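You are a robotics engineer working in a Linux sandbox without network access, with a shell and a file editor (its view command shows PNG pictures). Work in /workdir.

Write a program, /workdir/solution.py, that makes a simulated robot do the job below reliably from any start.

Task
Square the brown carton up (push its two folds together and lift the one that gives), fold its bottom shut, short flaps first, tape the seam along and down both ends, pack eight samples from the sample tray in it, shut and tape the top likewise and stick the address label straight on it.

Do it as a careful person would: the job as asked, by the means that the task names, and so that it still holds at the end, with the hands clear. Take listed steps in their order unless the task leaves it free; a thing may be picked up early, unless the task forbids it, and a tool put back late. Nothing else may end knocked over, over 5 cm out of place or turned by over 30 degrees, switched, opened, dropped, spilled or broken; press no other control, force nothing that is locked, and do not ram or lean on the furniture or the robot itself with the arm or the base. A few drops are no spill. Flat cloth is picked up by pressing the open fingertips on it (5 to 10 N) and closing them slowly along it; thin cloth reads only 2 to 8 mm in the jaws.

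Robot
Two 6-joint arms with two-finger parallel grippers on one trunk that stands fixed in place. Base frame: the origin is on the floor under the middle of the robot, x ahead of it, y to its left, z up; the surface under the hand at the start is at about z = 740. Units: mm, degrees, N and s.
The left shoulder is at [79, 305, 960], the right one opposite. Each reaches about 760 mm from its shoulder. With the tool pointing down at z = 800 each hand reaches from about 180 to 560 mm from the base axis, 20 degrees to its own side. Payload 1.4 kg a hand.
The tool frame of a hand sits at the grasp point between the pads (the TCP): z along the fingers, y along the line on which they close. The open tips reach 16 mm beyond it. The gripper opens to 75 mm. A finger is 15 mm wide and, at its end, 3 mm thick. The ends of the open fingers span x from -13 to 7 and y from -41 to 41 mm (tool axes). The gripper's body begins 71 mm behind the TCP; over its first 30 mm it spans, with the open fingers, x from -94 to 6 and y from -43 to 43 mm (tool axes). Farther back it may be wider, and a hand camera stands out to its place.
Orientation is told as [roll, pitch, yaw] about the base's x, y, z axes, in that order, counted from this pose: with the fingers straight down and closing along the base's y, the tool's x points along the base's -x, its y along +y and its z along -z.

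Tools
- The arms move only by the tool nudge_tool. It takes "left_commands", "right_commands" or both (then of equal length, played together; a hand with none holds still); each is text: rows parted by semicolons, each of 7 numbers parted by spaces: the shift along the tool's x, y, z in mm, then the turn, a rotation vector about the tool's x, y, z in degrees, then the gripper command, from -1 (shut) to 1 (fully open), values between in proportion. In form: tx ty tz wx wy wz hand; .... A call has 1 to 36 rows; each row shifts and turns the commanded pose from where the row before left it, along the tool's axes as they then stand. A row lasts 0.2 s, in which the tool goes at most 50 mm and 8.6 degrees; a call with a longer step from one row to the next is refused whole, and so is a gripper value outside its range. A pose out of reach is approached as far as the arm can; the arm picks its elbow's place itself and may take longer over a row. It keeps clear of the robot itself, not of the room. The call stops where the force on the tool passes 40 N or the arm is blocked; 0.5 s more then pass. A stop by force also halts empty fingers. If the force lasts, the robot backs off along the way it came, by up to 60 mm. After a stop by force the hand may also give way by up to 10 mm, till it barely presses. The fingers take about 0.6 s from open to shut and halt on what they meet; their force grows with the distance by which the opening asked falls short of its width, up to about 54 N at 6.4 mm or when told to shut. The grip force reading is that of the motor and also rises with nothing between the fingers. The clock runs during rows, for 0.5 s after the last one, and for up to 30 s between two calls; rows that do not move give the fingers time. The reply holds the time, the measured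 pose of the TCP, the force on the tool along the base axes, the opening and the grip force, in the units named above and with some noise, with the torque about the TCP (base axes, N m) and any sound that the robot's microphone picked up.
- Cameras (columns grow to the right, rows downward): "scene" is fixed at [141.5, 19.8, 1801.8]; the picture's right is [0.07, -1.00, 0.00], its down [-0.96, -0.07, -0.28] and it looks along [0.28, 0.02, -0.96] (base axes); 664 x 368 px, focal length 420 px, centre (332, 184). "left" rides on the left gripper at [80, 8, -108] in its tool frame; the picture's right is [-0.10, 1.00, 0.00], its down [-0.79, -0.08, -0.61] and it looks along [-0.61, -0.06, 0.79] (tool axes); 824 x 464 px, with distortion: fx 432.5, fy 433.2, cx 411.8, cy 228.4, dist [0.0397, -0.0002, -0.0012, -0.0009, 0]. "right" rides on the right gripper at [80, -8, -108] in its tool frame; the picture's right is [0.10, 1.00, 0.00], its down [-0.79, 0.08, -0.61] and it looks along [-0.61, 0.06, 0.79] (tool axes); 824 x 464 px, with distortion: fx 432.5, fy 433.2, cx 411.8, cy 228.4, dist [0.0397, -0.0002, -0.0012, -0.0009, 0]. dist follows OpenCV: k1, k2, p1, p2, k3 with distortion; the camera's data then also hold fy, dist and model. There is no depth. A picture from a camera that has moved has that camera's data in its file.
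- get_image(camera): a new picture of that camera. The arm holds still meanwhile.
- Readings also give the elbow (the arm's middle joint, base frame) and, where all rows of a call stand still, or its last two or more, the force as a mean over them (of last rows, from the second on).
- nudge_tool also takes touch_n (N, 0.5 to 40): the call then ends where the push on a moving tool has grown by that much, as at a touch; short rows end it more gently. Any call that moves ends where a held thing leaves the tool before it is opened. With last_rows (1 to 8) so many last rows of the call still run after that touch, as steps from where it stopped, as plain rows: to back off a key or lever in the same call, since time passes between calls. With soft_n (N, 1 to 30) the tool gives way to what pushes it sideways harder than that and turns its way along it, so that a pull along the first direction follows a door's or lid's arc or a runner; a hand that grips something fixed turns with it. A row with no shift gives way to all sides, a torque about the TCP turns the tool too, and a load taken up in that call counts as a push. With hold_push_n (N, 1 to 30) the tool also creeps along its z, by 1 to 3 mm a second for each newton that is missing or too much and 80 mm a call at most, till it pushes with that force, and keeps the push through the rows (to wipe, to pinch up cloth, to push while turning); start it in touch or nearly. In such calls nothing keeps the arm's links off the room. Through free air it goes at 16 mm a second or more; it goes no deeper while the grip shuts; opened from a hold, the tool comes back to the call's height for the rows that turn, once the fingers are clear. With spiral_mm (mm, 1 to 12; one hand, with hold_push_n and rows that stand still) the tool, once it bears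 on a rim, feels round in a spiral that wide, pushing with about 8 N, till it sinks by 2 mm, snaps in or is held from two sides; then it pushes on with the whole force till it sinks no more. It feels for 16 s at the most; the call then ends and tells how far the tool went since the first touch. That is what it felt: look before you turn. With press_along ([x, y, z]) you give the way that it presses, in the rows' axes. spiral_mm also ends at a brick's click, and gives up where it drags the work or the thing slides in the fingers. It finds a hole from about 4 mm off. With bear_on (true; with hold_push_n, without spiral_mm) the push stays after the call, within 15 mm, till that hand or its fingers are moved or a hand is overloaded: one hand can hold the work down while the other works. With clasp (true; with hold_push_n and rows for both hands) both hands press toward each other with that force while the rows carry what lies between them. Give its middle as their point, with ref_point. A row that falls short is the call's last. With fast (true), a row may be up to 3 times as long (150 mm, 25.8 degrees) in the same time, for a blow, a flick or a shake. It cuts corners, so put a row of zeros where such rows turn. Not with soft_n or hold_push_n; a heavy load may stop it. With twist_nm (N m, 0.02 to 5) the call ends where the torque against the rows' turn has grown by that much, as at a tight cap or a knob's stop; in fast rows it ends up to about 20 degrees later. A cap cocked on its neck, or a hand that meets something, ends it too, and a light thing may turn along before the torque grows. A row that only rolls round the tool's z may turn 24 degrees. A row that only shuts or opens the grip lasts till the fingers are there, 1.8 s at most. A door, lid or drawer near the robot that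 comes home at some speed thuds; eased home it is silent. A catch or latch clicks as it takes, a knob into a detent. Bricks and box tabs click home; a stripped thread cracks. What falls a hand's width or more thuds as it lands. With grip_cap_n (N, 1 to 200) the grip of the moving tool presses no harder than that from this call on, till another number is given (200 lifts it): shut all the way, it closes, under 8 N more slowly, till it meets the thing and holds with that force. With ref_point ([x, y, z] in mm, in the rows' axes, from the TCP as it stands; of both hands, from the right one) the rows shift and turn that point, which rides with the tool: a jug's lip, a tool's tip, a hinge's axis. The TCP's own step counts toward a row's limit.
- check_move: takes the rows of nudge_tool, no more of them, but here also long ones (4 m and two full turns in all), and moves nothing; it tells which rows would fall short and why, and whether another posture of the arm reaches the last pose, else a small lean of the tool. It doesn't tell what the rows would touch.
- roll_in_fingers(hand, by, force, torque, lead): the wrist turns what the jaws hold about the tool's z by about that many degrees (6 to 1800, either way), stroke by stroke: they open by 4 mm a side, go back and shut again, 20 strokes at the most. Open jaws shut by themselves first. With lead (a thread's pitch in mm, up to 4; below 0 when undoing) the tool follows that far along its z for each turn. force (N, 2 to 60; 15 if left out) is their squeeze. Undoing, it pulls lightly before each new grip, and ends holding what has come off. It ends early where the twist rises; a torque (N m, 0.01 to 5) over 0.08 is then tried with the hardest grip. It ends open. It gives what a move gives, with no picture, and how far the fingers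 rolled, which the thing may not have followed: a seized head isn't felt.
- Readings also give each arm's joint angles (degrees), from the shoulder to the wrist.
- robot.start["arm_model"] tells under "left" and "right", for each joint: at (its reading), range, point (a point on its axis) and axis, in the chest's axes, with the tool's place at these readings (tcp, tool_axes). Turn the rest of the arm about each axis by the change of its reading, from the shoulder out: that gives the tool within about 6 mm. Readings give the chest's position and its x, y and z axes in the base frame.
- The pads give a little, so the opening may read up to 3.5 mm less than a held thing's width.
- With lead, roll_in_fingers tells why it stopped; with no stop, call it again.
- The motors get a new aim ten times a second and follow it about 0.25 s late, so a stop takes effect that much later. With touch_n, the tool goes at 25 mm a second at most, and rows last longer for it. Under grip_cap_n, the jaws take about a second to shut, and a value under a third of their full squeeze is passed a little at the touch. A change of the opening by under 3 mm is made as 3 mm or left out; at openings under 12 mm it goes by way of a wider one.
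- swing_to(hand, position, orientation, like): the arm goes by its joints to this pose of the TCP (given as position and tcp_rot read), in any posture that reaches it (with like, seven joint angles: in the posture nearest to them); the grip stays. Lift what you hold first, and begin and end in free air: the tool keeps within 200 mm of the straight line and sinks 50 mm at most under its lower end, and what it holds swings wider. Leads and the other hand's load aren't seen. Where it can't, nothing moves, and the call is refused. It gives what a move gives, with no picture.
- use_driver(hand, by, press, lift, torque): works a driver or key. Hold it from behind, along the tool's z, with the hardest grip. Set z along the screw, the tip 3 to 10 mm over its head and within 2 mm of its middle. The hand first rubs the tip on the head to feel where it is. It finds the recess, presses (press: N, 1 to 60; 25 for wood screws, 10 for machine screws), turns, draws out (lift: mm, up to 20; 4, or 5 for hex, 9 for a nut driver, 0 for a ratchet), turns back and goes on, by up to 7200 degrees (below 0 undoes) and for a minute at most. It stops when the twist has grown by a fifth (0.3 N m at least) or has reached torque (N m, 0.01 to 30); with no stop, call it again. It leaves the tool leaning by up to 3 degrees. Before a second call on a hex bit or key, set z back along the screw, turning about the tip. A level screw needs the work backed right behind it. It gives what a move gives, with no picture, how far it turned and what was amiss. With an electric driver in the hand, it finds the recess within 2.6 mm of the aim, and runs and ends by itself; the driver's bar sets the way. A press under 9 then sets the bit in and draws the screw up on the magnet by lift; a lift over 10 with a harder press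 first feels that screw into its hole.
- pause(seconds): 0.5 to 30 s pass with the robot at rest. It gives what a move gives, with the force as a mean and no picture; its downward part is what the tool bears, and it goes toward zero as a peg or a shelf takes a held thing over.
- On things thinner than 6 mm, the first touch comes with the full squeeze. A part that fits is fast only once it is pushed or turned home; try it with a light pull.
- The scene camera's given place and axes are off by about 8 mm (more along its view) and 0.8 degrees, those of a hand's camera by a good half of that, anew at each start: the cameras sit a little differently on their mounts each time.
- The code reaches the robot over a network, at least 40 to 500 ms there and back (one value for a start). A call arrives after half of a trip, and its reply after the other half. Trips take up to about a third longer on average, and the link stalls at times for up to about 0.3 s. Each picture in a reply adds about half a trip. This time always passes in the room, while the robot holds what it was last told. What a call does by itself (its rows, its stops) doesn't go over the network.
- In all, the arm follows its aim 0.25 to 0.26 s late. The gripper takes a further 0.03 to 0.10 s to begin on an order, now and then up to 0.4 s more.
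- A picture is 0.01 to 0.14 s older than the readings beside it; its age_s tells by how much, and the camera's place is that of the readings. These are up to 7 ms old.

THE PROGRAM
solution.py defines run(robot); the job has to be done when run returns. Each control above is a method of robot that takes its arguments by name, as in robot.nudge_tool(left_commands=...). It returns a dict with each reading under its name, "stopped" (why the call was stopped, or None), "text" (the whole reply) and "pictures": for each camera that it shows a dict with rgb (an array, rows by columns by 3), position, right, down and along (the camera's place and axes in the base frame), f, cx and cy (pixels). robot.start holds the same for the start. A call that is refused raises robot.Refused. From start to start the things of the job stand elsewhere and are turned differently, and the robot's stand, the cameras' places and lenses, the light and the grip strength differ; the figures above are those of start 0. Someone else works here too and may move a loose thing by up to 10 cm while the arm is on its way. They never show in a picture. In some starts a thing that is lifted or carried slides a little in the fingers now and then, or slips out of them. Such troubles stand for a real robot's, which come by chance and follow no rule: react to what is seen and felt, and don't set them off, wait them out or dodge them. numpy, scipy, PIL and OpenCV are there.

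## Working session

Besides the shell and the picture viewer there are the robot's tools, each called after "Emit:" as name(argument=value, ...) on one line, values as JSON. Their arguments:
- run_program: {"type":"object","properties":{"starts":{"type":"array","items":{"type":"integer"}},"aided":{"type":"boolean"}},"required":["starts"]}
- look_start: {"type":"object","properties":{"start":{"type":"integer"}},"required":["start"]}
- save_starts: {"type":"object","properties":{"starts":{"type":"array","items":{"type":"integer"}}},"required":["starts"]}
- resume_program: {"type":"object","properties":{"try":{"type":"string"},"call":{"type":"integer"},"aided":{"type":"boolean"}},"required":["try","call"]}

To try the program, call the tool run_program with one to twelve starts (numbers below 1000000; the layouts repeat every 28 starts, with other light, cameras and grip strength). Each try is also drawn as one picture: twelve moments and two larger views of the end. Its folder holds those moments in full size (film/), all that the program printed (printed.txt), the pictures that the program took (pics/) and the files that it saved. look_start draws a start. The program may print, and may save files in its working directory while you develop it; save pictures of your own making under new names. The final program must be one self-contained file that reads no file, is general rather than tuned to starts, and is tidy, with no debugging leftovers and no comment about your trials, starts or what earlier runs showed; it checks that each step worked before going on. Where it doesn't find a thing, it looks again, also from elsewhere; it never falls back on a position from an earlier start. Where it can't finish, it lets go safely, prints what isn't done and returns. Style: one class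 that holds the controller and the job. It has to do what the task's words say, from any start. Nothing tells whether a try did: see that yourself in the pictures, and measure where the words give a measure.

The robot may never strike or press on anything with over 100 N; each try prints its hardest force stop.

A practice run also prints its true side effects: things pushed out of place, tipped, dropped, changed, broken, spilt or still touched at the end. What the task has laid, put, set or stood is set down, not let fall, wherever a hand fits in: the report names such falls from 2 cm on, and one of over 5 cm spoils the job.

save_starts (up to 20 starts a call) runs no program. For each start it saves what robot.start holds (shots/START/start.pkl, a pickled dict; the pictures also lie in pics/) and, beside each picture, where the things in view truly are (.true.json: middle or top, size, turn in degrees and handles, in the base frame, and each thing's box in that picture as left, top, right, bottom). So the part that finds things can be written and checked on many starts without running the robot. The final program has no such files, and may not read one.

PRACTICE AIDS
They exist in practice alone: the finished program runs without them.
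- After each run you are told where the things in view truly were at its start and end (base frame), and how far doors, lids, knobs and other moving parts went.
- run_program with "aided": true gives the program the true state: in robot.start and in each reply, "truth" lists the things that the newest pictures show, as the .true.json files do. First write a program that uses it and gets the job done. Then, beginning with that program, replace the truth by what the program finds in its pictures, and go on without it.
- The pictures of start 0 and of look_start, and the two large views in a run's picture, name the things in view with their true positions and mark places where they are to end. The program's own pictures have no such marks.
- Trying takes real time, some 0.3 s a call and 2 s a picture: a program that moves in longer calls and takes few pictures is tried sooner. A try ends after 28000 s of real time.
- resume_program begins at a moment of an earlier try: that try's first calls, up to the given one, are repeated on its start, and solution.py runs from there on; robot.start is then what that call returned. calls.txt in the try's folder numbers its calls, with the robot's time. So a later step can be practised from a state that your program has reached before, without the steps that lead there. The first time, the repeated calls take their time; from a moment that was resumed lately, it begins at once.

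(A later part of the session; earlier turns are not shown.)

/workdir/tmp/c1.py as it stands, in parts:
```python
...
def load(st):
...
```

```bash
cd /workdir; for f in e12.py e13.py e14.py e15.py e16.py e17.py e18.py e21.py; do echo "### $f"; cat dev/$f; done; echo; echo "### c1"; cat tmp/c1.py; cat dev/b.sh dev/dry.py dev/show.sh
```

```text
### e12.py
dz = {'left': 0, 'right': -3.7}
TT = {'left': V(-2, -3, 16), 'right': V(-2, 3, 16)}
def H(h, y, z, a, F=0, x=385, slope=0):
    s = -1 if h == 'left' else 1
    R = rx(s * a) @ R0; t = TT[h]
    return load(h, V(x, y, z + dz[h]) - R @ t, R, s * F * V(0, np.cos(slope), -np.sin(slope)), t) + (-1,)
def L(*a, **k): return H('left', *a, **k)
def Rr(*a, **k): return H('right', *a, **k)
def clasp(h, cen, M, pitch, gap=0, F=0, kap=43, at=(0, 0), g=0.3):
    s = -1 if h == 'left' else 1; k = np.radians(kap)
    R = M @ ry(pitch) @ frame(V(0, s * np.cos(k), -np.sin(k)), x=V(0, -s, -1)); t = V(-5, 0, 16)
    return load(h, cen + M @ V(at[0], -s * (113.5 + gap), at[1]) + V(0, 0, dz[h]) - R @ t, R, M @ V(0, s * F, 0), t) + (g,)
GRIP, ROLLER = V(-93, -17, 0), V(125, -54, 0)
def gun(roller, head, om, gam=0, grip=GRIP):
    """tool pose for roller centre, heading of travel, handle elevation"""
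    d = rz(head) @ V(1, 0, 0); u = V(0, 0, 1); o = np.radians(om)
    x = -(d * np.cos(o) + u * np.sin(o)); y = u * np.cos(o) - d * np.sin(o); G = np.column_stack([x, y, np.cross(x, y)])
    return roller + G @ (grip - ROLLER), G @ rpy(0, -gam, 0)
ROLLER = V(140, -50, 0)
def gunl(roller, head, om, gam=20, F=(0, 0, 0), grip=GRIP):
    p, R = gun(roller, head, om, gam, grip); T = rpy(0, -gam, 0).T
    q = ik('right', p, R)[0]; W = sum(np.r_[f, np.cross(R @ T @ (a - grip) / 1000, f)] for f, a in ((V(*F), ROLLER), (V(0, 0, 4.6), V(10, 0, -6))))
    return fk('right', q + np.degrees(jac('right', q).T @ W / STIFF))
def clasp(h, cen, M, pitch, gap=0, F=0, kap=43, at=(0, 0), g=0.3, half=113.5):
    s = -1 if h == 'left' else 1; k = np.radians(kap)
    R = M @ ry(pitch) @ frame(V(0, s * np.cos(k), -np.sin(k)), x=V(0, -s, -1)); t = V(-5, 0, 16)
    return load(h, cen + M @ V(at[0], -s * (half + gap), at[1]) + V(0, 0, dz[h]) - R @ t, R, M @ V(0, s * F, 0), t) + (g,)
def run(robot):
    c = Ctl(robot); HS = ('left', 'right'); C = V(422, -45, 927); M = rz(12)
    def st(): t = c.T('inside'); c.say('     ', c.flaps(), t and I(t['top']), t and t['yaw'], 'F', I(c.force('left')), I(c.force('right'))); c.tr(['gun'], ('centre', 'handles', 'foot_top_z'))
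    RL = M @ rpy(0, -30, 0)
    def hold(z, y=0): return (C + M @ V(-70, y, z) - RL @ V(5, 0, 16), RL, 0.5)
    c.go(left=hold(70)); c.go(left=hold(-13), step=6); st(); c.quiet = True
    R = rpy(0, -15, 0); p = V(332, -385, 772)
    c.go(right=[(p + V(-20, 0, 150), R, 0.4), (p, R, 0.4)], step=20); c.go(right=[(p, R, -1)] * 3, grip_cap_n=200)
    c.go(right=[(p + V(0, 0, 250), R, -1)], step=20)
    def G(s, z, om, F=(0, 0, 0)): return gunl(C + M @ V(s, 0, z + 3.5 - 6), 192, om, 15, M @ V(*F))
    c.jgo(right=gun(V(560, -220, 980), 175, 55, 15)); c.jgo(right=G(145, 30, 55))
    c.quiet = False; c.go(right=G(140, -40, 66), step=10)
    c.pic('left'); c.pic('scene', ['gun']); c.r = c.robot.pause(seconds=0.5); st()
### e13.py
dz = {'left': 0, 'right': -3.7}
TT = {'left': V(-2, -3, 16), 'right': V(-2, 3, 16)}
def H(h, y, z, a, F=0, x=385, slope=0):
    s = -1 if h == 'left' else 1
    R = rx(s * a) @ R0; t = TT[h]
    return load(h, V(x, y, z + dz[h]) - R @ t, R, s * F * V(0, np.cos(slope), -np.sin(slope)), t) + (-1,)
def L(*a, **k): return H('left', *a, **k)
def Rr(*a, **k): return H('right', *a, **k)
def clasp(h, cen, M, pitch, gap=0, F=0, kap=43, at=(0, 0), g=0.3):
    s = -1 if h == 'left' else 1; k = np.radians(kap)
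    R = M @ ry(pitch) @ frame(V(0, s * np.cos(k), -np.sin(k)), x=V(0, -s, -1)); t = V(-5, 0, 16)
    return load(h, cen + M @ V(at[0], -s * (113.5 + gap), at[1]) + V(0, 0, dz[h]) - R @ t, R, M @ V(0, s * F, 0), t) + (g,)
GRIP, ROLLER = V(-93, -17, 0), V(125, -54, 0)
def gun(roller, head, om, gam=0, grip=GRIP):
    """tool pose for roller centre, heading of travel, handle elevation"""
    d = rz(head) @ V(1, 0, 0); u = V(0, 0, 1); o = np.radians(om)
    x = -(d * np.cos(o) + u * np.sin(o)); y = u * np.cos(o) - d * np.sin(o); G = np.column_stack([x, y, np.cross(x, y)])
    return roller + G @ (grip - ROLLER), G @ rpy(0, -gam, 0)
ROLLER = V(140, -50, 0)
def gunl(roller, head, om, gam=20, F=(0, 0, 0), grip=GRIP):
    p, R = gun(roller, head, om, gam, grip); T = rpy(0, -gam, 0).T
    q = ik('right', p, R)[0]; W = sum(np.r_[f, np.cross(R @ T @ (a - grip) / 1000, f)] for f, a in ((V(*F), ROLLER), (V(0, 0, 4.6), V(10, 0, -6))))
    return fk('right', q + np.degrees(jac('right', q).T @ W / STIFF))
def clasp(h, cen, M, pitch, gap=0, F=0, kap=43, at=(0, 0), g=0.3, half=113.5):
    s = -1 if h == 'left' else 1; k = np.radians(kap)
    R = M @ ry(pitch) @ frame(V(0, s * np.cos(k), -np.sin(k)), x=V(0, -s, -1)); t = V(-5, 0, 16)
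    return load(h, cen + M @ V(at[0], -s * (half + gap), at[1]) + V(0, 0, dz[h]) - R @ t, R, M @ V(0, s * F, 0), t) + (g,)
def run(robot):
    c = Ctl(robot); HS = ('left', 'right'); C = V(422, -45, 927); M = rz(12)
    def st():
        t = c.T('inside'); g = c.T('gun'); a, b = M.T @ (g['centre'] - C), M.T @ (g['handles'][0] - C); om = np.arctan2(b[2] - a[2], a[0] - b[0]) + np.radians(10.4)
        c.say('#%d' % c.robot.n, c.flaps(), t and I(t['top']), t and t['yaw'], 'F', I(M.T @ c.force('left')), I(M.T @ c.force('right')), 'om %.0f' % np.degrees(om), 'roller', I(a + 140 * V(np.cos(om), 0, -np.sin(om)) - 50 * V(np.sin(om), 0, np.cos(om)) - V(0, 0, 3.5)), c.r.get('sound', ''), [l for l in c.r['text'].split('\n') if not l.startswith(('left', 'right', 'chest', 'time', 'stops so far'))])
    def G(s, z, om, F=(0, 0, 0)): return gunl(C + M @ V(s + 4, -5, z + 3.5 - 10), 192, om, 15, M @ V(*F))
    c.quiet = True
    for w in ((126, -50, 68, (-4, 0, 0)), (126, -50, 68, (-9, 0, 0)), (126, -25, 68, (-9, 0, 2)), (126, 0, 66, (-9, 0, 2)), (122, 9, 62, (-8, 0, -4)), (110, 12, 60, (-3, 0, -10)), (80, 12, 60, (-3, 0, -10)), (50, 12, 62, (-3, 0, -10))):
        c.go(right=G(*w), step=5); st()
        if w[0] in (122, 80): c.pic('left'); c.pic('scene')
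    c.pic('left'); c.pic('scene')
### e14.py
dz = {'left': 0, 'right': -3.7}
TT = {'left': V(-2, -3, 16), 'right': V(-2, 3, 16)}
def H(h, y, z, a, F=0, x=385, slope=0):
    s = -1 if h == 'left' else 1
    R = rx(s * a) @ R0; t = TT[h]
    return load(h, V(x, y, z + dz[h]) - R @ t, R, s * F * V(0, np.cos(slope), -np.sin(slope)), t) + (-1,)
def L(*a, **k): return H('left', *a, **k)
def Rr(*a, **k): return H('right', *a, **k)
def clasp(h, cen, M, pitch, gap=0, F=0, kap=43, at=(0, 0), g=0.3):
    s = -1 if h == 'left' else 1; k = np.radians(kap)
    R = M @ ry(pitch) @ frame(V(0, s * np.cos(k), -np.sin(k)), x=V(0, -s, -1)); t = V(-5, 0, 16)
    return load(h, cen + M @ V(at[0], -s * (113.5 + gap), at[1]) + V(0, 0, dz[h]) - R @ t, R, M @ V(0, s * F, 0), t) + (g,)
GRIP, ROLLER = V(-93, -17, 0), V(125, -54, 0)
def gun(roller, head, om, gam=0, grip=GRIP):
    """tool pose for roller centre, heading of travel, handle elevation"""
    d = rz(head) @ V(1, 0, 0); u = V(0, 0, 1); o = np.radians(om)
    x = -(d * np.cos(o) + u * np.sin(o)); y = u * np.cos(o) - d * np.sin(o); G = np.column_stack([x, y, np.cross(x, y)])
    return roller + G @ (grip - ROLLER), G @ rpy(0, -gam, 0)
ROLLER = V(140, -50, 0)
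def gunl(roller, head, om, gam=20, F=(0, 0, 0), grip=GRIP):
    p, R = gun(roller, head, om, gam, grip); T = rpy(0, -gam, 0).T
    q = ik('right', p, R)[0]; W = sum(np.r_[f, np.cross(R @ T @ (a - grip) / 1000, f)] for f, a in ((V(*F), ROLLER), (V(0, 0, 4.6), V(10, 0, -6))))
    return fk('right', q + np.degrees(jac('right', q).T @ W / STIFF))
def clasp(h, cen, M, pitch, gap=0, F=0, kap=43, at=(0, 0), g=0.3, half=113.5):
    s = -1 if h == 'left' else 1; k = np.radians(kap)
    R = M @ ry(pitch) @ frame(V(0, s * np.cos(k), -np.sin(k)), x=V(0, -s, -1)); t = V(-5, 0, 16)
    return load(h, cen + M @ V(at[0], -s * (half + gap), at[1]) + V(0, 0, dz[h]) - R @ t, R, M @ V(0, s * F, 0), t) + (g,)
C = V(422, -45, 927); M = rz(12)
def gst(c):
    t = c.T('inside'); g = c.T('gun')
    if not g: return c.say('#%d' % c.robot.n, 'no gun')
    a, b = M.T @ (g['centre'] - C), M.T @ (g['handles'][0] - C); om = np.arctan2(b[2] - a[2], a[0] - b[0]) + np.radians(10.4)
    c.say('#%d' % c.robot.n, c.flaps(), t and I(t['top']), t and t['yaw'], 'F', I(M.T @ c.force('left')), I(M.T @ c.force('right')), 'om %.0f' % np.degrees(om), 'roller', I(a + 140 * V(np.cos(om), 0, -np.sin(om)) - 50 * V(np.sin(om), 0, np.cos(om)) - V(0, 0, 3.5)), *[l for l in c.r['text'].split('\n') if not l.startswith(('left', 'right', 'chest', 'time', 'stops so far'))])
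def G(s, z, om, F=(0, 0, 0)): return gunl(C + M @ V(s + 4, -5, z + 3.5 - 10), 192, om, 15, M @ V(*F))
def run(robot):
    c = Ctl(robot); c.quiet = True
    p, R = c.cmd['left']
    c.go(left=[(p + V(0, 0, 25),), (p + V(-30, 20, 60),)], step=8); c.pic('scene'); c.go(left=(p + V(-40, 170, 60),)); gst(c)
    def B(s, y, z, g=1, k=55): R = M @ ry(-5) @ frame(V(0, -np.cos(np.radians(k)), -np.sin(np.radians(k))), x=V(0, 1, -1)); return C + M @ V(s, y, z) - R @ V(0, 0, 16), R, g
    c.jgo(left=B(0, 130, 10)); c.pic('left')
    for w in ((20, 12, 58, (-3, 0, -10)), (-40, 12, 52, (-3, 0, -10)), (-95, 12, 48, (-3, 0, -10))):
        c.go(right=G(*w), step=8); c.pic('left'); c.pic('scene'); gst(c)
    c.go(left=[B(0, 130, 30), B(0, 45, 25), B(0, 45, -4)], step=8); gst(c); c.pic('left')
### e15.py
dz = {'left': 0, 'right': -3.7}
TT = {'left': V(-2, -3, 16), 'right': V(-2, 3, 16)}
def H(h, y, z, a, F=0, x=385, slope=0):
    s = -1 if h == 'left' else 1
    R = rx(s * a) @ R0; t = TT[h]
    return load(h, V(x, y, z + dz[h]) - R @ t, R, s * F * V(0, np.cos(slope), -np.sin(slope)), t) + (-1,)
def L(*a, **k): return H('left', *a, **k)
def Rr(*a, **k): return H('right', *a, **k)
def clasp(h, cen, M, pitch, gap=0, F=0, kap=43, at=(0, 0), g=0.3):
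    s = -1 if h == 'left' else 1; k = np.radians(kap)
    R = M @ ry(pitch) @ frame(V(0, s * np.cos(k), -np.sin(k)), x=V(0, -s, -1)); t = V(-5, 0, 16)
    return load(h, cen + M @ V(at[0], -s * (113.5 + gap), at[1]) + V(0, 0, dz[h]) - R @ t, R, M @ V(0, s * F, 0), t) + (g,)
GRIP, ROLLER = V(-93, -17, 0), V(125, -54, 0)
def gun(roller, head, om, gam=0, grip=GRIP):
    """tool pose for roller centre, heading of travel, handle elevation"""
    d = rz(head) @ V(1, 0, 0); u = V(0, 0, 1); o = np.radians(om)
    x = -(d * np.cos(o) + u * np.sin(o)); y = u * np.cos(o) - d * np.sin(o); G = np.column_stack([x, y, np.cross(x, y)])
    return roller + G @ (grip - ROLLER), G @ rpy(0, -gam, 0)
ROLLER = V(140, -50, 0)
def gunl(roller, head, om, gam=20, F=(0, 0, 0), grip=GRIP):
    p, R = gun(roller, head, om, gam, grip); T = rpy(0, -gam, 0).T
    q = ik('right', p, R)[0]; W = sum(np.r_[f, np.cross(R @ T @ (a - grip) / 1000, f)] for f, a in ((V(*F), ROLLER), (V(0, 0, 4.6), V(10, 0, -6))))
    return fk('right', q + np.degrees(jac('right', q).T @ W / STIFF))
def clasp(h, cen, M, pitch, gap=0, F=0, kap=43, at=(0, 0), g=0.3, half=113.5):
    s = -1 if h == 'left' else 1; k = np.radians(kap)
    R = M @ ry(pitch) @ frame(V(0, s * np.cos(k), -np.sin(k)), x=V(0, -s, -1)); t = V(-5, 0, 16)
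    return load(h, cen + M @ V(at[0], -s * (half + gap), at[1]) + V(0, 0, dz[h]) - R @ t, R, M @ V(0, s * F, 0), t) + (g,)
C = V(422, -45, 927); M = rz(12)
def gst(c):
    t = c.T('inside'); g = c.T('gun')
    if not g: return c.say('#%d' % c.robot.n, 'no gun')
    a, b = M.T @ (g['centre'] - C), M.T @ (g['handles'][0] - C); om = np.arctan2(b[2] - a[2], a[0] - b[0]) + np.radians(10.4)
    c.say('#%d' % c.robot.n, c.flaps(), t and I(t['top']), t and t['yaw'], 'F', I(M.T @ c.force('left')), I(M.T @ c.force('right')), 'om %.0f' % np.degrees(om), 'roller', I(a + 140 * V(np.cos(om), 0, -np.sin(om)) - 50 * V(np.sin(om), 0, np.cos(om)) - V(0, 0, 3.5)), *[l for l in c.r['text'].split('\n') if not l.startswith(('left', 'right', 'chest', 'time', 'stops so far'))])
def G(s, z, om, F=(0, 0, 0)): return gunl(C + M @ V(s + 4, -5, z + 3.5 - 10), 192, om, 15, M @ V(*F))
def run(robot):
    c = Ctl(robot); c.quiet = True
    def B(s, y, z, F=0, g=-1, k=60): R = M @ ry(-5) @ frame(V(0, -np.cos(np.radians(k)), -np.sin(np.radians(k))), x=V(0, 1, -1)); return load('left', C + M @ V(s, y, z) - R @ V(0, 0, 16), R, (0, 0, -F), (0, 0, 16)) + (g,)
    c.go(left=[B(40, 130, 30), B(40, 40, 25), B(40, 40, 6), B(40, 40, 6, 14)], step=8); c.pic('scene'); gst(c)
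    for w in ((-108, 12, 44, (-2, 0, -5)), (-135, 14, 42, (-1, 0, 0)), (-135, 0, 40, (0, 0, 0)), (-125, 0, 38, (5, 0, 0)), (-125, -20, 38, (7, 0, -1)), (-125, -45, 38, (7, 0, -1))):
        c.go(right=G(*w), step=5); gst(c)
    for om in (42, 46, 50):
        c.go(right=G(-125, -45, om, (6, 0, -1)), step=5, turn=2); gst(c)
    c.go(right=G(-165, -45, 50), step=5); gst(c)
    c.go(right=G(-165, 50, 45), left=(c.cmd['left'][0] + V(0, 0, 50),)); gst(c)
    c.jgo(right=(V(300, -385, 1000), rpy(0, -15, 0)))
    for tgt, R, d in ((V(-140, 0, -10), rpy(0, -25, 0), 220),):
        c.jgo(left=(*c.view('left', C + M @ tgt, R, d, 12), 1)); c.pic('left')
    c.pic('scene')
### e16.py
dz = {'left': 0, 'right': -3.7}
TT = {'left': V(-2, -3, 16), 'right': V(-2, 3, 16)}
def H(h, y, z, a, F=0, x=385, slope=0):
    s = -1 if h == 'left' else 1
    R = rx(s * a) @ R0; t = TT[h]
    return load(h, V(x, y, z + dz[h]) - R @ t, R, s * F * V(0, np.cos(slope), -np.sin(slope)), t) + (-1,)
def L(*a, **k): return H('left', *a, **k)
def Rr(*a, **k): return H('right', *a, **k)
def clasp(h, cen, M, pitch, gap=0, F=0, kap=43, at=(0, 0), g=0.3):
    s = -1 if h == 'left' else 1; k = np.radians(kap)
    R = M @ ry(pitch) @ frame(V(0, s * np.cos(k), -np.sin(k)), x=V(0, -s, -1)); t = V(-5, 0, 16)
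    return load(h, cen + M @ V(at[0], -s * (113.5 + gap), at[1]) + V(0, 0, dz[h]) - R @ t, R, M @ V(0, s * F, 0), t) + (g,)
GRIP, ROLLER = V(-93, -17, 0), V(125, -54, 0)
def gun(roller, head, om, gam=0, grip=GRIP):
    """tool pose for roller centre, heading of travel, handle elevation"""
    d = rz(head) @ V(1, 0, 0); u = V(0, 0, 1); o = np.radians(om)
    x = -(d * np.cos(o) + u * np.sin(o)); y = u * np.cos(o) - d * np.sin(o); G = np.column_stack([x, y, np.cross(x, y)])
    return roller + G @ (grip - ROLLER), G @ rpy(0, -gam, 0)
ROLLER = V(140, -50, 0)
def gunl(roller, head, om, gam=20, F=(0, 0, 0), grip=GRIP):
    p, R = gun(roller, head, om, gam, grip); T = rpy(0, -gam, 0).T
    q = ik('right', p, R)[0]; W = sum(np.r_[f, np.cross(R @ T @ (a - grip) / 1000, f)] for f, a in ((V(*F), ROLLER), (V(0, 0, 4.6), V(10, 0, -6))))
    return fk('right', q + np.degrees(jac('right', q).T @ W / STIFF))
def clasp(h, cen, M, pitch, gap=0, F=0, kap=43, at=(0, 0), g=0.3, half=113.5):
    s = -1 if h == 'left' else 1; k = np.radians(kap)
    R = M @ ry(pitch) @ frame(V(0, s * np.cos(k), -np.sin(k)), x=V(0, -s, -1)); t = V(-5, 0, 16)
    return load(h, cen + M @ V(at[0], -s * (half + gap), at[1]) + V(0, 0, dz[h]) - R @ t, R, M @ V(0, s * F, 0), t) + (g,)
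def LR(yaw=0, tilt=20, hd=30): return rz(yaw) @ ry(tilt) @ frame(rz(hd) @ V(1, 0, 0), y=V(0, 0, 1))
def run(robot):
    c = Ctl(robot); R = LR(); tip = V(378 + 14, -514, 820 - 4); p = tip - R @ V(0, 0, 16)
    def st(): c.tr(['label'], ('centre', 'yaw', 'tilt', 'foot_top_z'))
< truncated lines 206-229 >
... 0, 0); u = V(0, 0, 1); o = np.radians(om)
    x = -(d * np.cos(o) + u * np.sin(o)); y = u * np.cos(o) - d * np.sin(o); G = np.column_stack([x, y, np.cross(x, y)])
    return roller + G @ (grip - ROLLER), G @ rpy(0, -gam, 0)
ROLLER = V(140, -50, 0)
def gunl(roller, head, om, gam=20, F=(0, 0, 0), grip=GRIP):
    p, R = gun(roller, head, om, gam, grip); T = rpy(0, -gam, 0).T
    q = ik('right', p, R)[0]; W = sum(np.r_[f, np.cross(R @ T @ (a - grip) / 1000, f)] for f, a in ((V(*F), ROLLER), (V(0, 0, 4.6), V(10, 0, -6))))
    return fk('right', q + np.degrees(jac('right', q).T @ W / STIFF))
def clasp(h, cen, M, pitch, gap=0, F=0, kap=43, at=(0, 0), g=0.3, half=113.5):
    s = -1 if h == 'left' else 1; k = np.radians(kap)
    R = M @ ry(pitch) @ frame(V(0, s * np.cos(k), -np.sin(k)), x=V(0, -s, -1)); t = V(-5, 0, 16)
    return load(h, cen + M @ V(at[0], -s * (half + gap), at[1]) + V(0, 0, dz[h]) - R @ t, R, M @ V(0, s * F, 0), t) + (g,)
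def LR(yaw=0, tilt=20, hd=30): return rz(yaw) @ ry(tilt) @ frame(rz(hd) @ V(1, 0, 0), y=V(0, 0, 1))
def run(robot):
    c = Ctl(robot); C = V(424, -34, 930.5); M = rz(20); c.pic('scene')
    def st():
        t = c.T('label'); c.say('     label', I(M.T @ (t['centre'] - C)), t['yaw'], t['tilt'], t['foot_top_z']); c.tr(['inside'], ('top', 'yaw'))
    def P(s, z, g=-1, tilt=24, y=-34): R = LR(18, tilt); return C + M @ V(s, y, z - 3.7) - R @ V(0, 0, 16), R, g
    c.go(left=(*c.view('left', C + M @ V(-10, -34, 10), rpy(0, -40, -70), 260, 8), 1))
    for s, z in ((-26, 70), (-26, 52), (-33, 35), (-40, 20), (-43, 8)):
        c.go(right=P(s, z), step=4); st()
        if z in (35, 8): c.pic('left'); c.pic('scene')
    c.go(right=P(-43, 11, -0.7)); st(); c.pic('left'); c.pic('scene')
    c.go(right=P(-70, 14, -0.7, y=-45), step=4); st(); c.pic('left'); c.pic('scene')
### e18.py
dz = {'left': 0, 'right': -3.7}
TT = {'left': V(-2, -3, 16), 'right': V(-2, 3, 16)}
def H(h, y, z, a, F=0, x=385, slope=0):
    s = -1 if h == 'left' else 1
    R = rx(s * a) @ R0; t = TT[h]
    return load(h, V(x, y, z + dz[h]) - R @ t, R, s * F * V(0, np.cos(slope), -np.sin(slope)), t) + (-1,)
def L(*a, **k): return H('left', *a, **k)
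def Rr(*a, **k): return H('right', *a, **k)
def clasp(h, cen, M, pitch, gap=0, F=0, kap=43, at=(0, 0), g=0.3):
    s = -1 if h == 'left' else 1; k = np.radians(kap)
    R = M @ ry(pitch) @ frame(V(0, s * np.cos(k), -np.sin(k)), x=V(0, -s, -1)); t = V(-5, 0, 16)
    return load(h, cen + M @ V(at[0], -s * (113.5 + gap), at[1]) + V(0, 0, dz[h]) - R @ t, R, M @ V(0, s * F, 0), t) + (g,)
GRIP, ROLLER = V(-93, -17, 0), V(125, -54, 0)
def gun(roller, head, om, gam=0, grip=GRIP):
    """tool pose for roller centre, heading of travel, handle elevation"""
    d = rz(head) @ V(1, 0, 0); u = V(0, 0, 1); o = np.radians(om)
    x = -(d * np.cos(o) + u * np.sin(o)); y = u * np.cos(o) - d * np.sin(o); G = np.column_stack([x, y, np.cross(x, y)])
    return roller + G @ (grip - ROLLER), G @ rpy(0, -gam, 0)
ROLLER = V(140, -50, 0)
def gunl(roller, head, om, gam=20, F=(0, 0, 0), grip=GRIP):
    p, R = gun(roller, head, om, gam, grip); T = rpy(0, -gam, 0).T
    q = ik('right', p, R)[0]; W = sum(np.r_[f, np.cross(R @ T @ (a - grip) / 1000, f)] for f, a in ((V(*F), ROLLER), (V(0, 0, 4.6), V(10, 0, -6))))
    return fk('right', q + np.degrees(jac('right', q).T @ W / STIFF))
def clasp(h, cen, M, pitch, gap=0, F=0, kap=43, at=(0, 0), g=0.3, half=113.5):
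    s = -1 if h == 'left' else 1; k = np.radians(kap)
    R = M @ ry(pitch) @ frame(V(0, s * np.cos(k), -np.sin(k)), x=V(0, -s, -1)); t = V(-5, 0, 16)
    return load(h, cen + M @ V(at[0], -s * (half + gap), at[1]) + V(0, 0, dz[h]) - R @ t, R, M @ V(0, s * F, 0), t) + (g,)
def LR(yaw=0, tilt=20, hd=30): return rz(yaw) @ ry(tilt) @ frame(rz(hd) @ V(1, 0, 0), y=V(0, 0, 1))
def run(robot):
    c = Ctl(robot); C = V(424, -34, 930.5); M = rz(20)
    def st():
        t = c.T('label'); t and c.say('     label', I(M.T @ (t['centre'] - C)), t['yaw'], t['tilt'], t['foot_top_z']); c.tr(['inside'], ('top', 'yaw'))
    def P(s, z, g=-1, tilt=24, y=-34): R = LR(18, tilt); return C + M @ V(s, y, z - 3.7) - R @ V(0, 0, 16), R, g
    def B(s, y, z, F=0, g=-1, k=55): R = M @ ry(-10) @ frame(V(0, -np.cos(np.radians(k)), -np.sin(np.radians(k))), x=V(0, 1, -1)); return load('left', C + M @ V(s, y, z) - R @ V(3, 0, 16), R, (0, 0, -F), (0, 0, 16)) + (g,)
    c.go(left=[B(40, 40, 40), B(40, -25, 25), B(40, -25, 2), B(40, -25, 2, 12)], step=8); st()
    c.go(right=P(-43, 11, -0.7)); st()
    for d in (15, 30, 45, 60):
        c.go(right=P(-43 - d, 11 + d / 10, -0.7), step=4); st()
        if d in (30, 60): c.pic('right'); c.pic('scene')
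    c.go(right=[P(-110, 50, -0.7, y=-60), P(-110, 50, -0.7, y=-160)])
    for s in (0, -42):
        p = M.T @ (c.pose('left')[0] - C); c.quiet = True
        c.go(left=[B(p[0], -25, 25), B(s, -34, 25), B(s, -34, 2), B(s, -34, 2, 8), B(s, -34, 2), B(s, -34, 25)], step=8); st()
    c.go(left=(*c.view('left', C + M @ V(-10, -34, 10), rpy(0, -35, -70), 260, 4), 1)); c.pic('left'); c.pic('scene'); c.r = c.robot.pause(seconds=5); st()
### e21.py
dz = {'left': 0, 'right': -3.7}
TT = {'left': V(-2, -3, 16), 'right': V(-2, 3, 16)}
def H(h, y, z, a, F=0, x=385, slope=0):
    s = -1 if h == 'left' else 1
    R = rx(s * a) @ R0; t = TT[h]
    return load(h, V(x, y, z + dz[h]) - R @ t, R, s * F * V(0, np.cos(slope), -np.sin(slope)), t) + (-1,)
def L(*a, **k): return H('left', *a, **k)
def Rr(*a, **k): return H('right', *a, **k)
def clasp(h, cen, M, pitch, gap=0, F=0, kap=43, at=(0, 0), g=0.3):
    s = -1 if h == 'left' else 1; k = np.radians(kap)
    R = M @ ry(pitch) @ frame(V(0, s * np.cos(k), -np.sin(k)), x=V(0, -s, -1)); t = V(-5, 0, 16)
    return load(h, cen + M @ V(at[0], -s * (113.5 + gap), at[1]) + V(0, 0, dz[h]) - R @ t, R, M @ V(0, s * F, 0), t) + (g,)
GRIP, ROLLER = V(-93, -17, 0), V(125, -54, 0)
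def gun(roller, head, om, gam=0, grip=GRIP):
    """tool pose for roller centre, heading of travel, handle elevation"""
    d = rz(head) @ V(1, 0, 0); u = V(0, 0, 1); o = np.radians(om)
    x = -(d * np.cos(o) + u * np.sin(o)); y = u * np.cos(o) - d * np.sin(o); G = np.column_stack([x, y, np.cross(x, y)])
    return roller + G @ (grip - ROLLER), G @ rpy(0, -gam, 0)
ROLLER = V(140, -50, 0)
def gunl(roller, head, om, gam=20, F=(0, 0, 0), grip=GRIP):
    p, R = gun(roller, head, om, gam, grip); T = rpy(0, -gam, 0).T
    q = ik('right', p, R)[0]; W = sum(np.r_[f, np.cross(R @ T @ (a - grip) / 1000, f)] for f, a in ((V(*F), ROLLER), (V(0, 0, 4.6), V(10, 0, -6))))
    return fk('right', q + np.degrees(jac('right', q).T @ W / STIFF))
def clasp(h, cen, M, pitch, gap=0, F=0, kap=43, at=(0, 0), g=0.3, half=113.5):
    s = -1 if h == 'left' else 1; k = np.radians(kap)
    R = M @ ry(pitch) @ frame(V(0, s * np.cos(k), -np.sin(k)), x=V(0, -s, -1)); t = V(-5, 0, 16)
    return load(h, cen + M @ V(at[0], -s * (half + gap), at[1]) + V(0, 0, dz[h]) - R @ t, R, M @ V(0, s * F, 0), t) + (g,)
def pin(C, hd, sg, th, g=-1, back=0, down=0, be=30, s0=0, r=30):
    M = rz(hd); A = M @ rx(sg * th); R = A @ rpy(0, -be, 0)
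    return C + M @ V(s0, sg * 75, dz['right'] - down) + A @ V(0, sg * 1.7, r) - R @ V(0, 0, 16 + back), R, g
def run(robot):
    c = Ctl(robot); HS = ('left', 'right'); c.quiet = True
    C0, C = V(464, -30, 853.5), V(400, 30, 853.5); M = rz(52)
    def st(tag=''):
        t = c.T('inside'); js = [(M.T @ (j['centre'] - C * V(1, 1, 0)), j.get('tilt')) for j in c.r.get('truth', []) if j['name'] == 'sample']
        c.say(c.robot.n, tag, t and I(t['top']), t and t['yaw'], c.flaps(), 'F', I(c.force('left')), c.r['left_grip_width'], *['%s/%s' % (I(p), a) for p, a in js if abs(p[1]) < 80])
    c.go(**{h: (c.cmd[h][0] + V(-20, 20 if h == 'left' else -20, 0), ry(-30) @ c.cmd[h][1]) for h in HS}); c.go(**{h: (c.cmd[h][0] + V(0, 0, 160),) for h in HS})
    c.jgo(left=(V(330, 330, 1000), rpy(0, -10, 0)), right=pin(C0, 0, -1, 0, 0, 80)); c.pic('scene')
    c.go(right=pin(C0, 0, -1, 0, 0)); c.go(right=pin(C0, 0, -1, 0), grip_cap_n=30)
    c.go(right=[pin(C0 + t * (C - C0), 52 * t, -1, 0, down=-1) for t in np.linspace(0, 1, 10)])
    c.go(right=[pin(C, 52, -1, 0, 0)] * 3 + [pin(C, 52, -1, 0, 0, 90)]); c.jgo(right=(V(330, -300, 1000), rpy(0, -10, 0))); c.pic('scene'); st()
    jars = [V(*j) for j in ((603, 274), (575, 195), (530, 300), (501, 221), (457, 327), (428, 248), (383, 354), (355, 275))]
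    c.jgo(right=(*c.view('right', C + V(0, 0, 20), rpy(0, -25, 70), 330, 14), 1))
    T = V(0, 0, 16); w = lambda mm: mm / 37.5 - 1
    slots = [(e, tau, a, b, y, ro) for tau, a, b in ((35, 74, 84), (12, 27, 37)) for e in (1, -1) for y, ro in ((-36, 10), (24, 0))]
    for k, (j, (e, tau, a, b, y, ro)) in enumerate(zip(jars, slots)):
        az = np.degrees(np.arctan2(j[1] - 300, j[0] - 60)); R = rpy(0, -tau, az); off = rpy(0, -tau, 0).T @ V(3, 0, 0)
        G = lambda z, g: (V(*j, z) + R @ (off - T), R, g)
        c.jgo(left=G(850, w(64))); c.go(left=G(766, w(64)), step=15); c.go(left=G(766, -1), grip_cap_n=25); c.go(left=G(850, -1))
        def P(s, z, g, y=y, ro=ro): R = M @ rx(-ro) @ rpy(0, -tau, 0 if e > 0 else 180); return C * V(1, 1, 0) + M @ V(e * s, y, z) + R @ (off - T), R, g
        c.jgo(left=P(a, 975, -1, 170, 12)); c.go(left=P(a, 965, -1, y / 2, 12)); c.pic('scene'); st('above')
        c.go(left=[P(a, 840, -1), P(a, 773, -1)], step=12); st('down')
        c.go(left=[P(b, 773, -1), P(b, 768, -1)], step=4); st('slid')
        if k in (0, 3, 4, 7): c.pic('right'); c.pic('left')
        c.go(left=[P(b, 768, w(53))] * 3 + [P(b - 3, 800, w(53)), P(a, 840, w(53)), P(a, 950, w(53), y / 2, 12), P(a, 975, w(53), 170, 12)], step=15); st('out')
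    c.jgo(left=(V(330, 330, 1000), rpy(0, -10, 0))); c.jgo(right=(*c.view('right', C - V(0, 0, 60), rpy(0, -15, 45), 290, 12), 1)); c.pic('right'); c.r = c.robot.pause(seconds=0.5); st()

### c1
exec(open('src/a_math.py').read()); import pickle,glob,json,time,sys
np.set_printoptions(precision=2,suppress=True,linewidth=170)
SIG=vec(1.2,.8,.8,2.5,2.5,2.5, 5,5,5, .6,.6, 4,4,10, .4,.4,.4, .3)
def load(st):
    s0=pickle.load(open(f'shots/{st}/start.pkl','rb')); V=[]; M={}
    for h in HANDS:
        c=s0['pictures'][h]; r=s0[h+'_tcp_rot']; R=rz(r[2])@ry(r[1])@rx(r[0])@DOWN
        M[h]=R.T@(np.array(c['position'])-s0[h+'_position']), R.T@np.column_stack([c[k] for k in('right','down','along')])
        for fn in sorted(glob.glob(f'runs/011_start{st}/pics/*_{h}.png')):
            j=json.load(open(fn[:-4]+'.json')); A=np.column_stack([j[k] for k in('right','down','along')]); R=A@M[h][1].T
            q=solve(h,np.array(j['position'])-R@M[h][0],R)
            V.append(Record(hand=h,q=q+sag(h,q),im=cv2.imread(fn),K=np.array([[j['f'],0,j['cx']-.5],[0,j['fy'],j['cy']-.5],[0,0,1]]),d=np.array(j['dist'])))
    return V,M
def true(h,q,e):
    p,R,pts,_=chain(h,q+e[:6]); T=rotation([*e[9:11],0]); return pts[0]+e[6:9]+T@(p-pts[0]),T@R
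for st in (2,25):
    V,M=load(st); t=time.time(); sift=cv2.SIFT_create(500,contrastThreshold=0.02)
    for v in V:
        k,d=sift.detectAndCompute(cv2.cvtColor(v.im,cv2.COLOR_BGR2GRAY),None); v.desc=np.sqrt(d/d.sum(1,keepdims=True))
        v.xy=cv2.undistortPoints(np.array([a.pt for a in k])[:,None]-.25,v.K,v.d)[:,0]
    P=[]
    for a,b in combinations(range(len(V)),2):
        S=V[a].desc@V[b].desc.T; j=S.argmax(1); top=np.partition(S,-2,axis=1); i=np.nonzero((S.argmax(0)[j]==np.arange(len(j)))&(1-top[:,-1]<0.6*(1-top[:,-2])))[0]
        P+=[(a,b,*V[a].xy[m],*V[b].xy[j[m]]) for m in i]
    P=np.array(P); print(st,len(V),len(P),'t %.1f'%(time.time()-t))
    def miss(x,P):
        E=dict(zip(HANDS,x.reshape(2,-1)*SIG)); C=[];A=[]
        for v in V:
            e=E[v.hand]; p,R=true(v.hand,v.q,e); m,B=M[v.hand]; C.append(p+R@(m+B@e[11:14])); A.append(R@B@rotation(e[14:17])*[1,1,1+e[17]/100])
        C,A=np.array(C),np.array(A); a,b=P[:,:2].T.astype(int)
        d1,d2=(unit(np.einsum('nij,nj->ni',A[k],np.c_[u,np.ones(len(u))])) for k,u in ((a,P[:,2:4]),(b,P[:,4:6])))
        n1,n2=np.cross(C[a]-C[b],d1),np.cross(C[a]-C[b],d2)
        return 430*(n1*d2).sum(1)/np.hypot(norm(n1),norm(n2))
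    x=np.zeros(36)
    for sc in (30,15,8,4,2,1,.6,.6,.6):
        r=miss(x,P); k=abs(r)<4*sc; Q=P[k]; r=r[k]; w=1/(1+(r/sc)**2)**2/sc**2*0.2
        J=np.array([miss(x+.01*e,Q)-r for e in np.eye(36)])*100
        H=(J*w)@J.T+np.eye(36); x-=np.linalg.solve(H,(J*w)@r+x)
    print('  inl',len(Q),'med %.2f'%np.median(abs(r)),'t %.1f'%(time.time()-t)); print(x.reshape(2,-1)*SIG); print(np.sqrt(np.diag(np.linalg.inv(H))).reshape(2,-1)*SIG)
    D=pickle.load(open(f'runs/054_start{st}/jar.pkl','rb'))[:110]; e=x[:18]*SIG
    T=[true('left',q+sag('left',q),e) for q in (solve('left',vec(*d[0]),rz(d[1][2])@ry(d[1][1])@rx(d[1][0])@DOWN) for d in D)]; G=np.array([d[3]['centre'] for d in D]); o=vec(400,200,950)
    r=least_squares(lambda y:np.ravel([rotation(y[6:9])@(p+R@y[:3]-o)+o+y[3:6] for p,R in T]-G),np.zeros(9)); print('  jar check',r.x,'rms',r.fun.reshape(-1,3).std(0))
#!/bin/bash
# b.sh exp [run call]: build solution.py
cd /workdir
if [ -n "$2" ]; then python3 -c "
import pickle,glob
print('RESUME =', pickle.load(open(glob.glob('runs/$2*/states.pkl')[0],'rb'))[$3])" > tmp/res.py; else echo 'RESUME = None' > tmp/res.py; fi
cat dev/base.py tmp/res.py dev/ctl.py dev/$1.py > solution.py
python3 dev/dry.py
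import os, sys, traceback
os.chdir('/workdir/tmp'); G={}; exec(open('/workdir/solution.py').read(),G); globals().update({k:v for k,v in G.items() if k[0]!='_'})
class Fake:
    def __init__(s):
        s0=pickle.load(open('/workdir/shots/25/start.pkl','rb')); s.s0=s0
        s.P={h:shift(h,*map(np.array,RESUME[1][h]),-1) if RESUME else (np.array(s0[h+'_position']),rpy(*s0[h+'_tcp_rot'])) for h in('left','right')}; s.t=0; s.start=s.rep()
    def rep(s):
        r=dict(stopped=None,text='',time=s.t,pictures=s.s0['pictures'],truth=[v for k,v in pickle.load(open('/workdir/dev/layouts.pkl','rb'))[25].items() if k!='samples'])
        for h,(p,R) in s.P.items(): r.update({h+'_position':p,h+'_tcp_rot':torpy(R),h+'_force':[0,0,0],h+'_torque':[0,0,0],h+'_grip_width':20,h+'_grip_force':0,h+'_joint angles':np.insert(ik(h,p,R)[0],2,0)})
        return r
    def nudge_tool(s,**kw):
        for h in s.P:
            for row in filter(None,kw.get(h+'_commands','').split(';')):
                v=np.array(row.split(),float); p,R=s.P[h]; s.P[h]=(p+R@v[:3],R@rv(v[3:6]))
        return s.rep()
    def get_image(s,**k): return s.rep()
    pause=get_image
try: run(Fake()); print('dry ok')
except Exception as e: print('DRY FAIL',repr(e),[f.lineno for f in traceback.extract_tb(e.__traceback__) if f.name=='run']); sys.exit(1)
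#!/bin/bash
# show.sh [cols] [width] [run]: log + montage of pictures of the last run
d=${3:-$(ls -d /workdir/runs/*/ | sort | tail -1)}
echo $d; cut -c1-${W:-190} $d/log.txt | tail -${N:-60}
python3 /workdir/dev/mont.py /workdir/tmp/a.png ${1:-3} ${2:-500} $(ls $d/pics/*${C}.png | sort | grep -v '/000_' | tail -${P:-12})
```

```bash
cd /workdir; sed -n '/^def LR/,$p' dev/e16.py; for f in e7 e8; do echo "## $f"; sed -n '/^def run/,$p' dev/$f.py; done; ls runs | tr '\n' ' '; ls runs/020*; python3 - <<'E'
import pickle
s=pickle.load(open('shots/25/start.pkl','rb')); print([k for k in s]); print({k:v for k,v in s['pictures']['left'].items() if k!='rgb'})
L=pickle.load(open('dev/layouts.pkl','rb')); print(list(L[25].keys())); print(L[25]['brown carton'])
E
cat dev/mont.py; python3 dev/mont.py tmp/a.png 2 700 shots/25/pics/000_scene.png shots/3/pics/000_scene.png shots/25/pics/000_left.png shots/25/pics/000_right.png
```

```text
def LR(yaw=0, tilt=20, hd=30): return rz(yaw) @ ry(tilt) @ frame(rz(hd) @ V(1, 0, 0), y=V(0, 0, 1))
def run(robot):
    c = Ctl(robot); R = LR(); tip = V(378 + 14, -514, 820 - 4); p = tip - R @ V(0, 0, 16)
    def st(): c.tr(['label'], ('centre', 'yaw', 'tilt', 'foot_top_z'))
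    c.jgo(right=(p + V(-45, -25, 40), R, -0.2)); c.pic('scene'); c.go(right=(p + V(-35, -20, 0), R, -0.2)); c.pic('right')
    c.go(right=(p, R), step=8); st(); c.go(right=(p, R, -1), grip_cap_n=15); st(); c.pic('right')
    c.go(right=(p + V(0, 0, 15), R), step=4); st(); c.pic('right')
    c.go(right=(p + V(0, 0, 40), R), step=4); st()
    c.go(right=(p + V(0, 0, 90), R), step=8); st(); c.pic('right')
    c.go(right=(V(380, -400, 1020), R)); c.jgo(right=(V(360, -90, 1000), LR(18))); st()
    c.jgo(left=(*c.view('left', (410, -70, 980), rpy(0, -45, -72), 260, 18), 1)); c.pic('left'); c.pic('right')
## e7
def run(robot):
    c = Ctl(robot); HS = ('left', 'right')
    def st(): t = c.T('inside'); c.say(c.robot.n, c.flaps(), c.ang(), t and I(t['top']), t and t['yaw'], 'F', I(c.force('left')), I(c.force('right')), c.r['right_grip_width'])
    c.quiet = True; c.go(**{h: [(c.cmd[h][0] + V(-20, 0, 40),)] for h in HS})
    C0, C1 = V(412, -26, 927), V(450, -35, 927)
    c.jgo(left=(V(330, 300, 1000), rpy(0, 0, 0)), right=pin(C0, 97, -1, 0, 0, 55)); c.pic('scene')
    c.go(right=pin(C0, 97, -1, 0, 0), step=12); st(); c.pic('right')
    c.go(right=pin(C0, 97, -1, 0), grip_cap_n=30); st()
    c.go(right=[pin(C0 + t * (C1 - C0), 97 - 37 * t, -1, 0, down=-2) for t in np.linspace(0, 1, 8)]); c.pic('scene'); st()
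    M = rz(60); k = np.radians(45); RL = M @ frame(V(-np.cos(k), 0, -np.sin(k)), x=V(0, 0, 1))
    def H(z, s=-52, y=22): return C1 + M @ V(s, y, z) - RL @ V(0, 0, 16), RL, -1
    c.jgo(left=H(110, 0)); c.go(left=[H(50), H(-8)], step=10); st(); c.pic('right'); c.pic('scene')
    for th in (15, 30, 48):
        c.go(right=pin(C1, 60, -1, th, down=3), turn=4); st()
    c.pic('right'); c.pic('scene')
    c.go(left=[H(15, -30, 26), H(110, 40, 26)], step=15); st()
    c.jgo(left=(*c.view('left', C1 + V(-30, -30, 20), rpy(0, -30, -60), 280, 12), 1))
    c.go(right=[pin(C1, hd, -1, 48, down=0) for hd in np.linspace(60, 25, 8)]); st()
    c.go(right=[pin(C1, 25, -1, th, down=3) for th in (56, 64, 72, 76)], turn=4); st(); c.pic('left'); c.r = c.robot.pause(seconds=20); st()
    c.go(right=[pin(C1, 25, -1, th, down=1) for th in (64, 54, 44)], turn=4); st()
    c.go(right=[pin(C1, 25, -1, 44, -0.5)] * 3 + [pin(C1, 25, -1, 44, -0.5, 55)], step=12); st()
    c.go(right=[pin(C1, 25, 1, 0, 0, 55), pin(C1, 25, 1, 0, 0)], step=12); st(); c.pic('left')
    c.go(right=pin(C1, 25, 1, 0)); st()
    for ths in ((10, 20, 30), (40, 50), (60,), (68,), (76,)):
        c.go(right=[pin(C1, 25, 1, th, down=3) for th in ths], turn=4); st()
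    c.pic('left'); c.r = c.robot.pause(seconds=20); st()
    c.go(right=[pin(C1, 25, 1, th, down=1) for th in (64, 54, 44)], turn=4); st()
    C2 = V(422, -45, 927)
    c.go(right=[pin(C1 + t * (C2 - C1), 25 - 13 * t, 1, 44, down=-1) for t in np.linspace(0, 1, 5)]); st()
    c.go(right=[pin(C2, 12, 1, 44, -0.5)] * 3 + [pin(C2, 12, 1, 44, -0.5, 35)], step=12); st(); c.pic('left')
## e8
def run(robot):
    c = Ctl(robot); c.quiet = True
    for tgt, R, d in (((350, -380, 790), rpy(0, -15, 0), 260), ((450, -380, 790), rpy(0, -15, 0), 260), ((555, -400, 790), rpy(0, -25, 0), 220), ((555, -400, 790), rpy(35, -30, 0), 220), ((555, -400, 790), rpy(-35, -30, 0), 220),
                      ((330, -380, 780), rpy(40, -10, 0), 240), ((330, -380, 780), rpy(-45, -10, 0), 240)):
        c.jgo(right=(*c.view('right', tgt, R, d, 15), 1)); c.pic('right', ['gun'] if d == 240 else [])
003_start2 004_start0 005_start0 006_start0 007_start6 008_start6 009_start6 010_start6 011_start2 011_start22 011_start25 012_start25 013_start25 014_start25 015_start25 016_start25 017_start25 018_start25 019_start25 020_start25 021_start25 022_start25 023_start25 024_start25 025_start25 026_start25 027_start25 028_start25 029_start25 030_start25 031_start25 032_start25 033_start25 034_start25 035_start25 036_start25 037_start25 038_start25 039_start25 040_start25 041_start25 042_start25 043_start25 044_start25 045_start25 046_start25 047_start25 048_start25 049_start25 050_start25 051_start25 052_start25 053_start25 054_start2 054_start22 054_start25 calls.txt
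data.pkl
film
film.png
log.txt
pics
printed.txt
solution.py
states.pkl
['stopped', 'text', 'time', 'left_position', 'left_tcp_rot', 'left_force', 'left_torque', 'left_grip_width', 'left_grip_force', 'left_joint angles', 'left_elbow', 'right_position', 'right_tcp_rot', 'right_force', 'right_torque', 'right_grip_width', 'right_grip_force', 'right_joint angles', 'right_elbow', 'chest position', 'chest axes', 'pictures', 'arm_model']
{'position': array([ 239.9,  290.1, 1069.4]), 'right': array([ 0.1025,  0.9947, -0.0075]), 'down': array([ 0.7855, -0.0762,  0.6142]), 'along': array([ 0.6104, -0.0689, -0.7892]), 'f': 432.5, 'cx': 411.8, 'cy': 228.4, 'fy': 433.2, 'dist': array([ 0.0397, -0.0002, -0.0012, -0.0009,  0.    ]), 'model': 'radial', 'age_s': 0.02}
['brown carton', 'samples', 'brown carton inside', 'address label', 'brown carton front bottom flap', 'brown carton left bottom flap', 'brown carton back bottom flap', 'brown carton left wall', 'sample tray']
{'name': 'brown carton', 'centre': [400.0, -1.0, 742.0], 'size': [220.0, 111.0, 4.0], 'yaw': -90.0, 'tilt': 0, 'foot_top_z': [740.0, 743.0]}
import sys,cv2,numpy as np,glob
# mont.py out cols width files...
out,cols,w=sys.argv[1],int(sys.argv[2]),int(sys.argv[3])
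ims=[]
for f in sys.argv[4:]:
    im=cv2.imread(f); h=int(w*464/824)
    im=cv2.resize(im,(w,h),interpolation=cv2.INTER_AREA if w<im.shape[1] else cv2.INTER_CUBIC)
    cv2.putText(im,f.split('/')[-1][:-4],(3,14),0,0.5,(255,0,255),1); ims.append(im)
while len(ims)%cols: ims.append(ims[0]*0)
cv2.imwrite(out,np.vstack([np.hstack(ims[i:i+cols]) for i in range(0,len(ims),cols)]))
```

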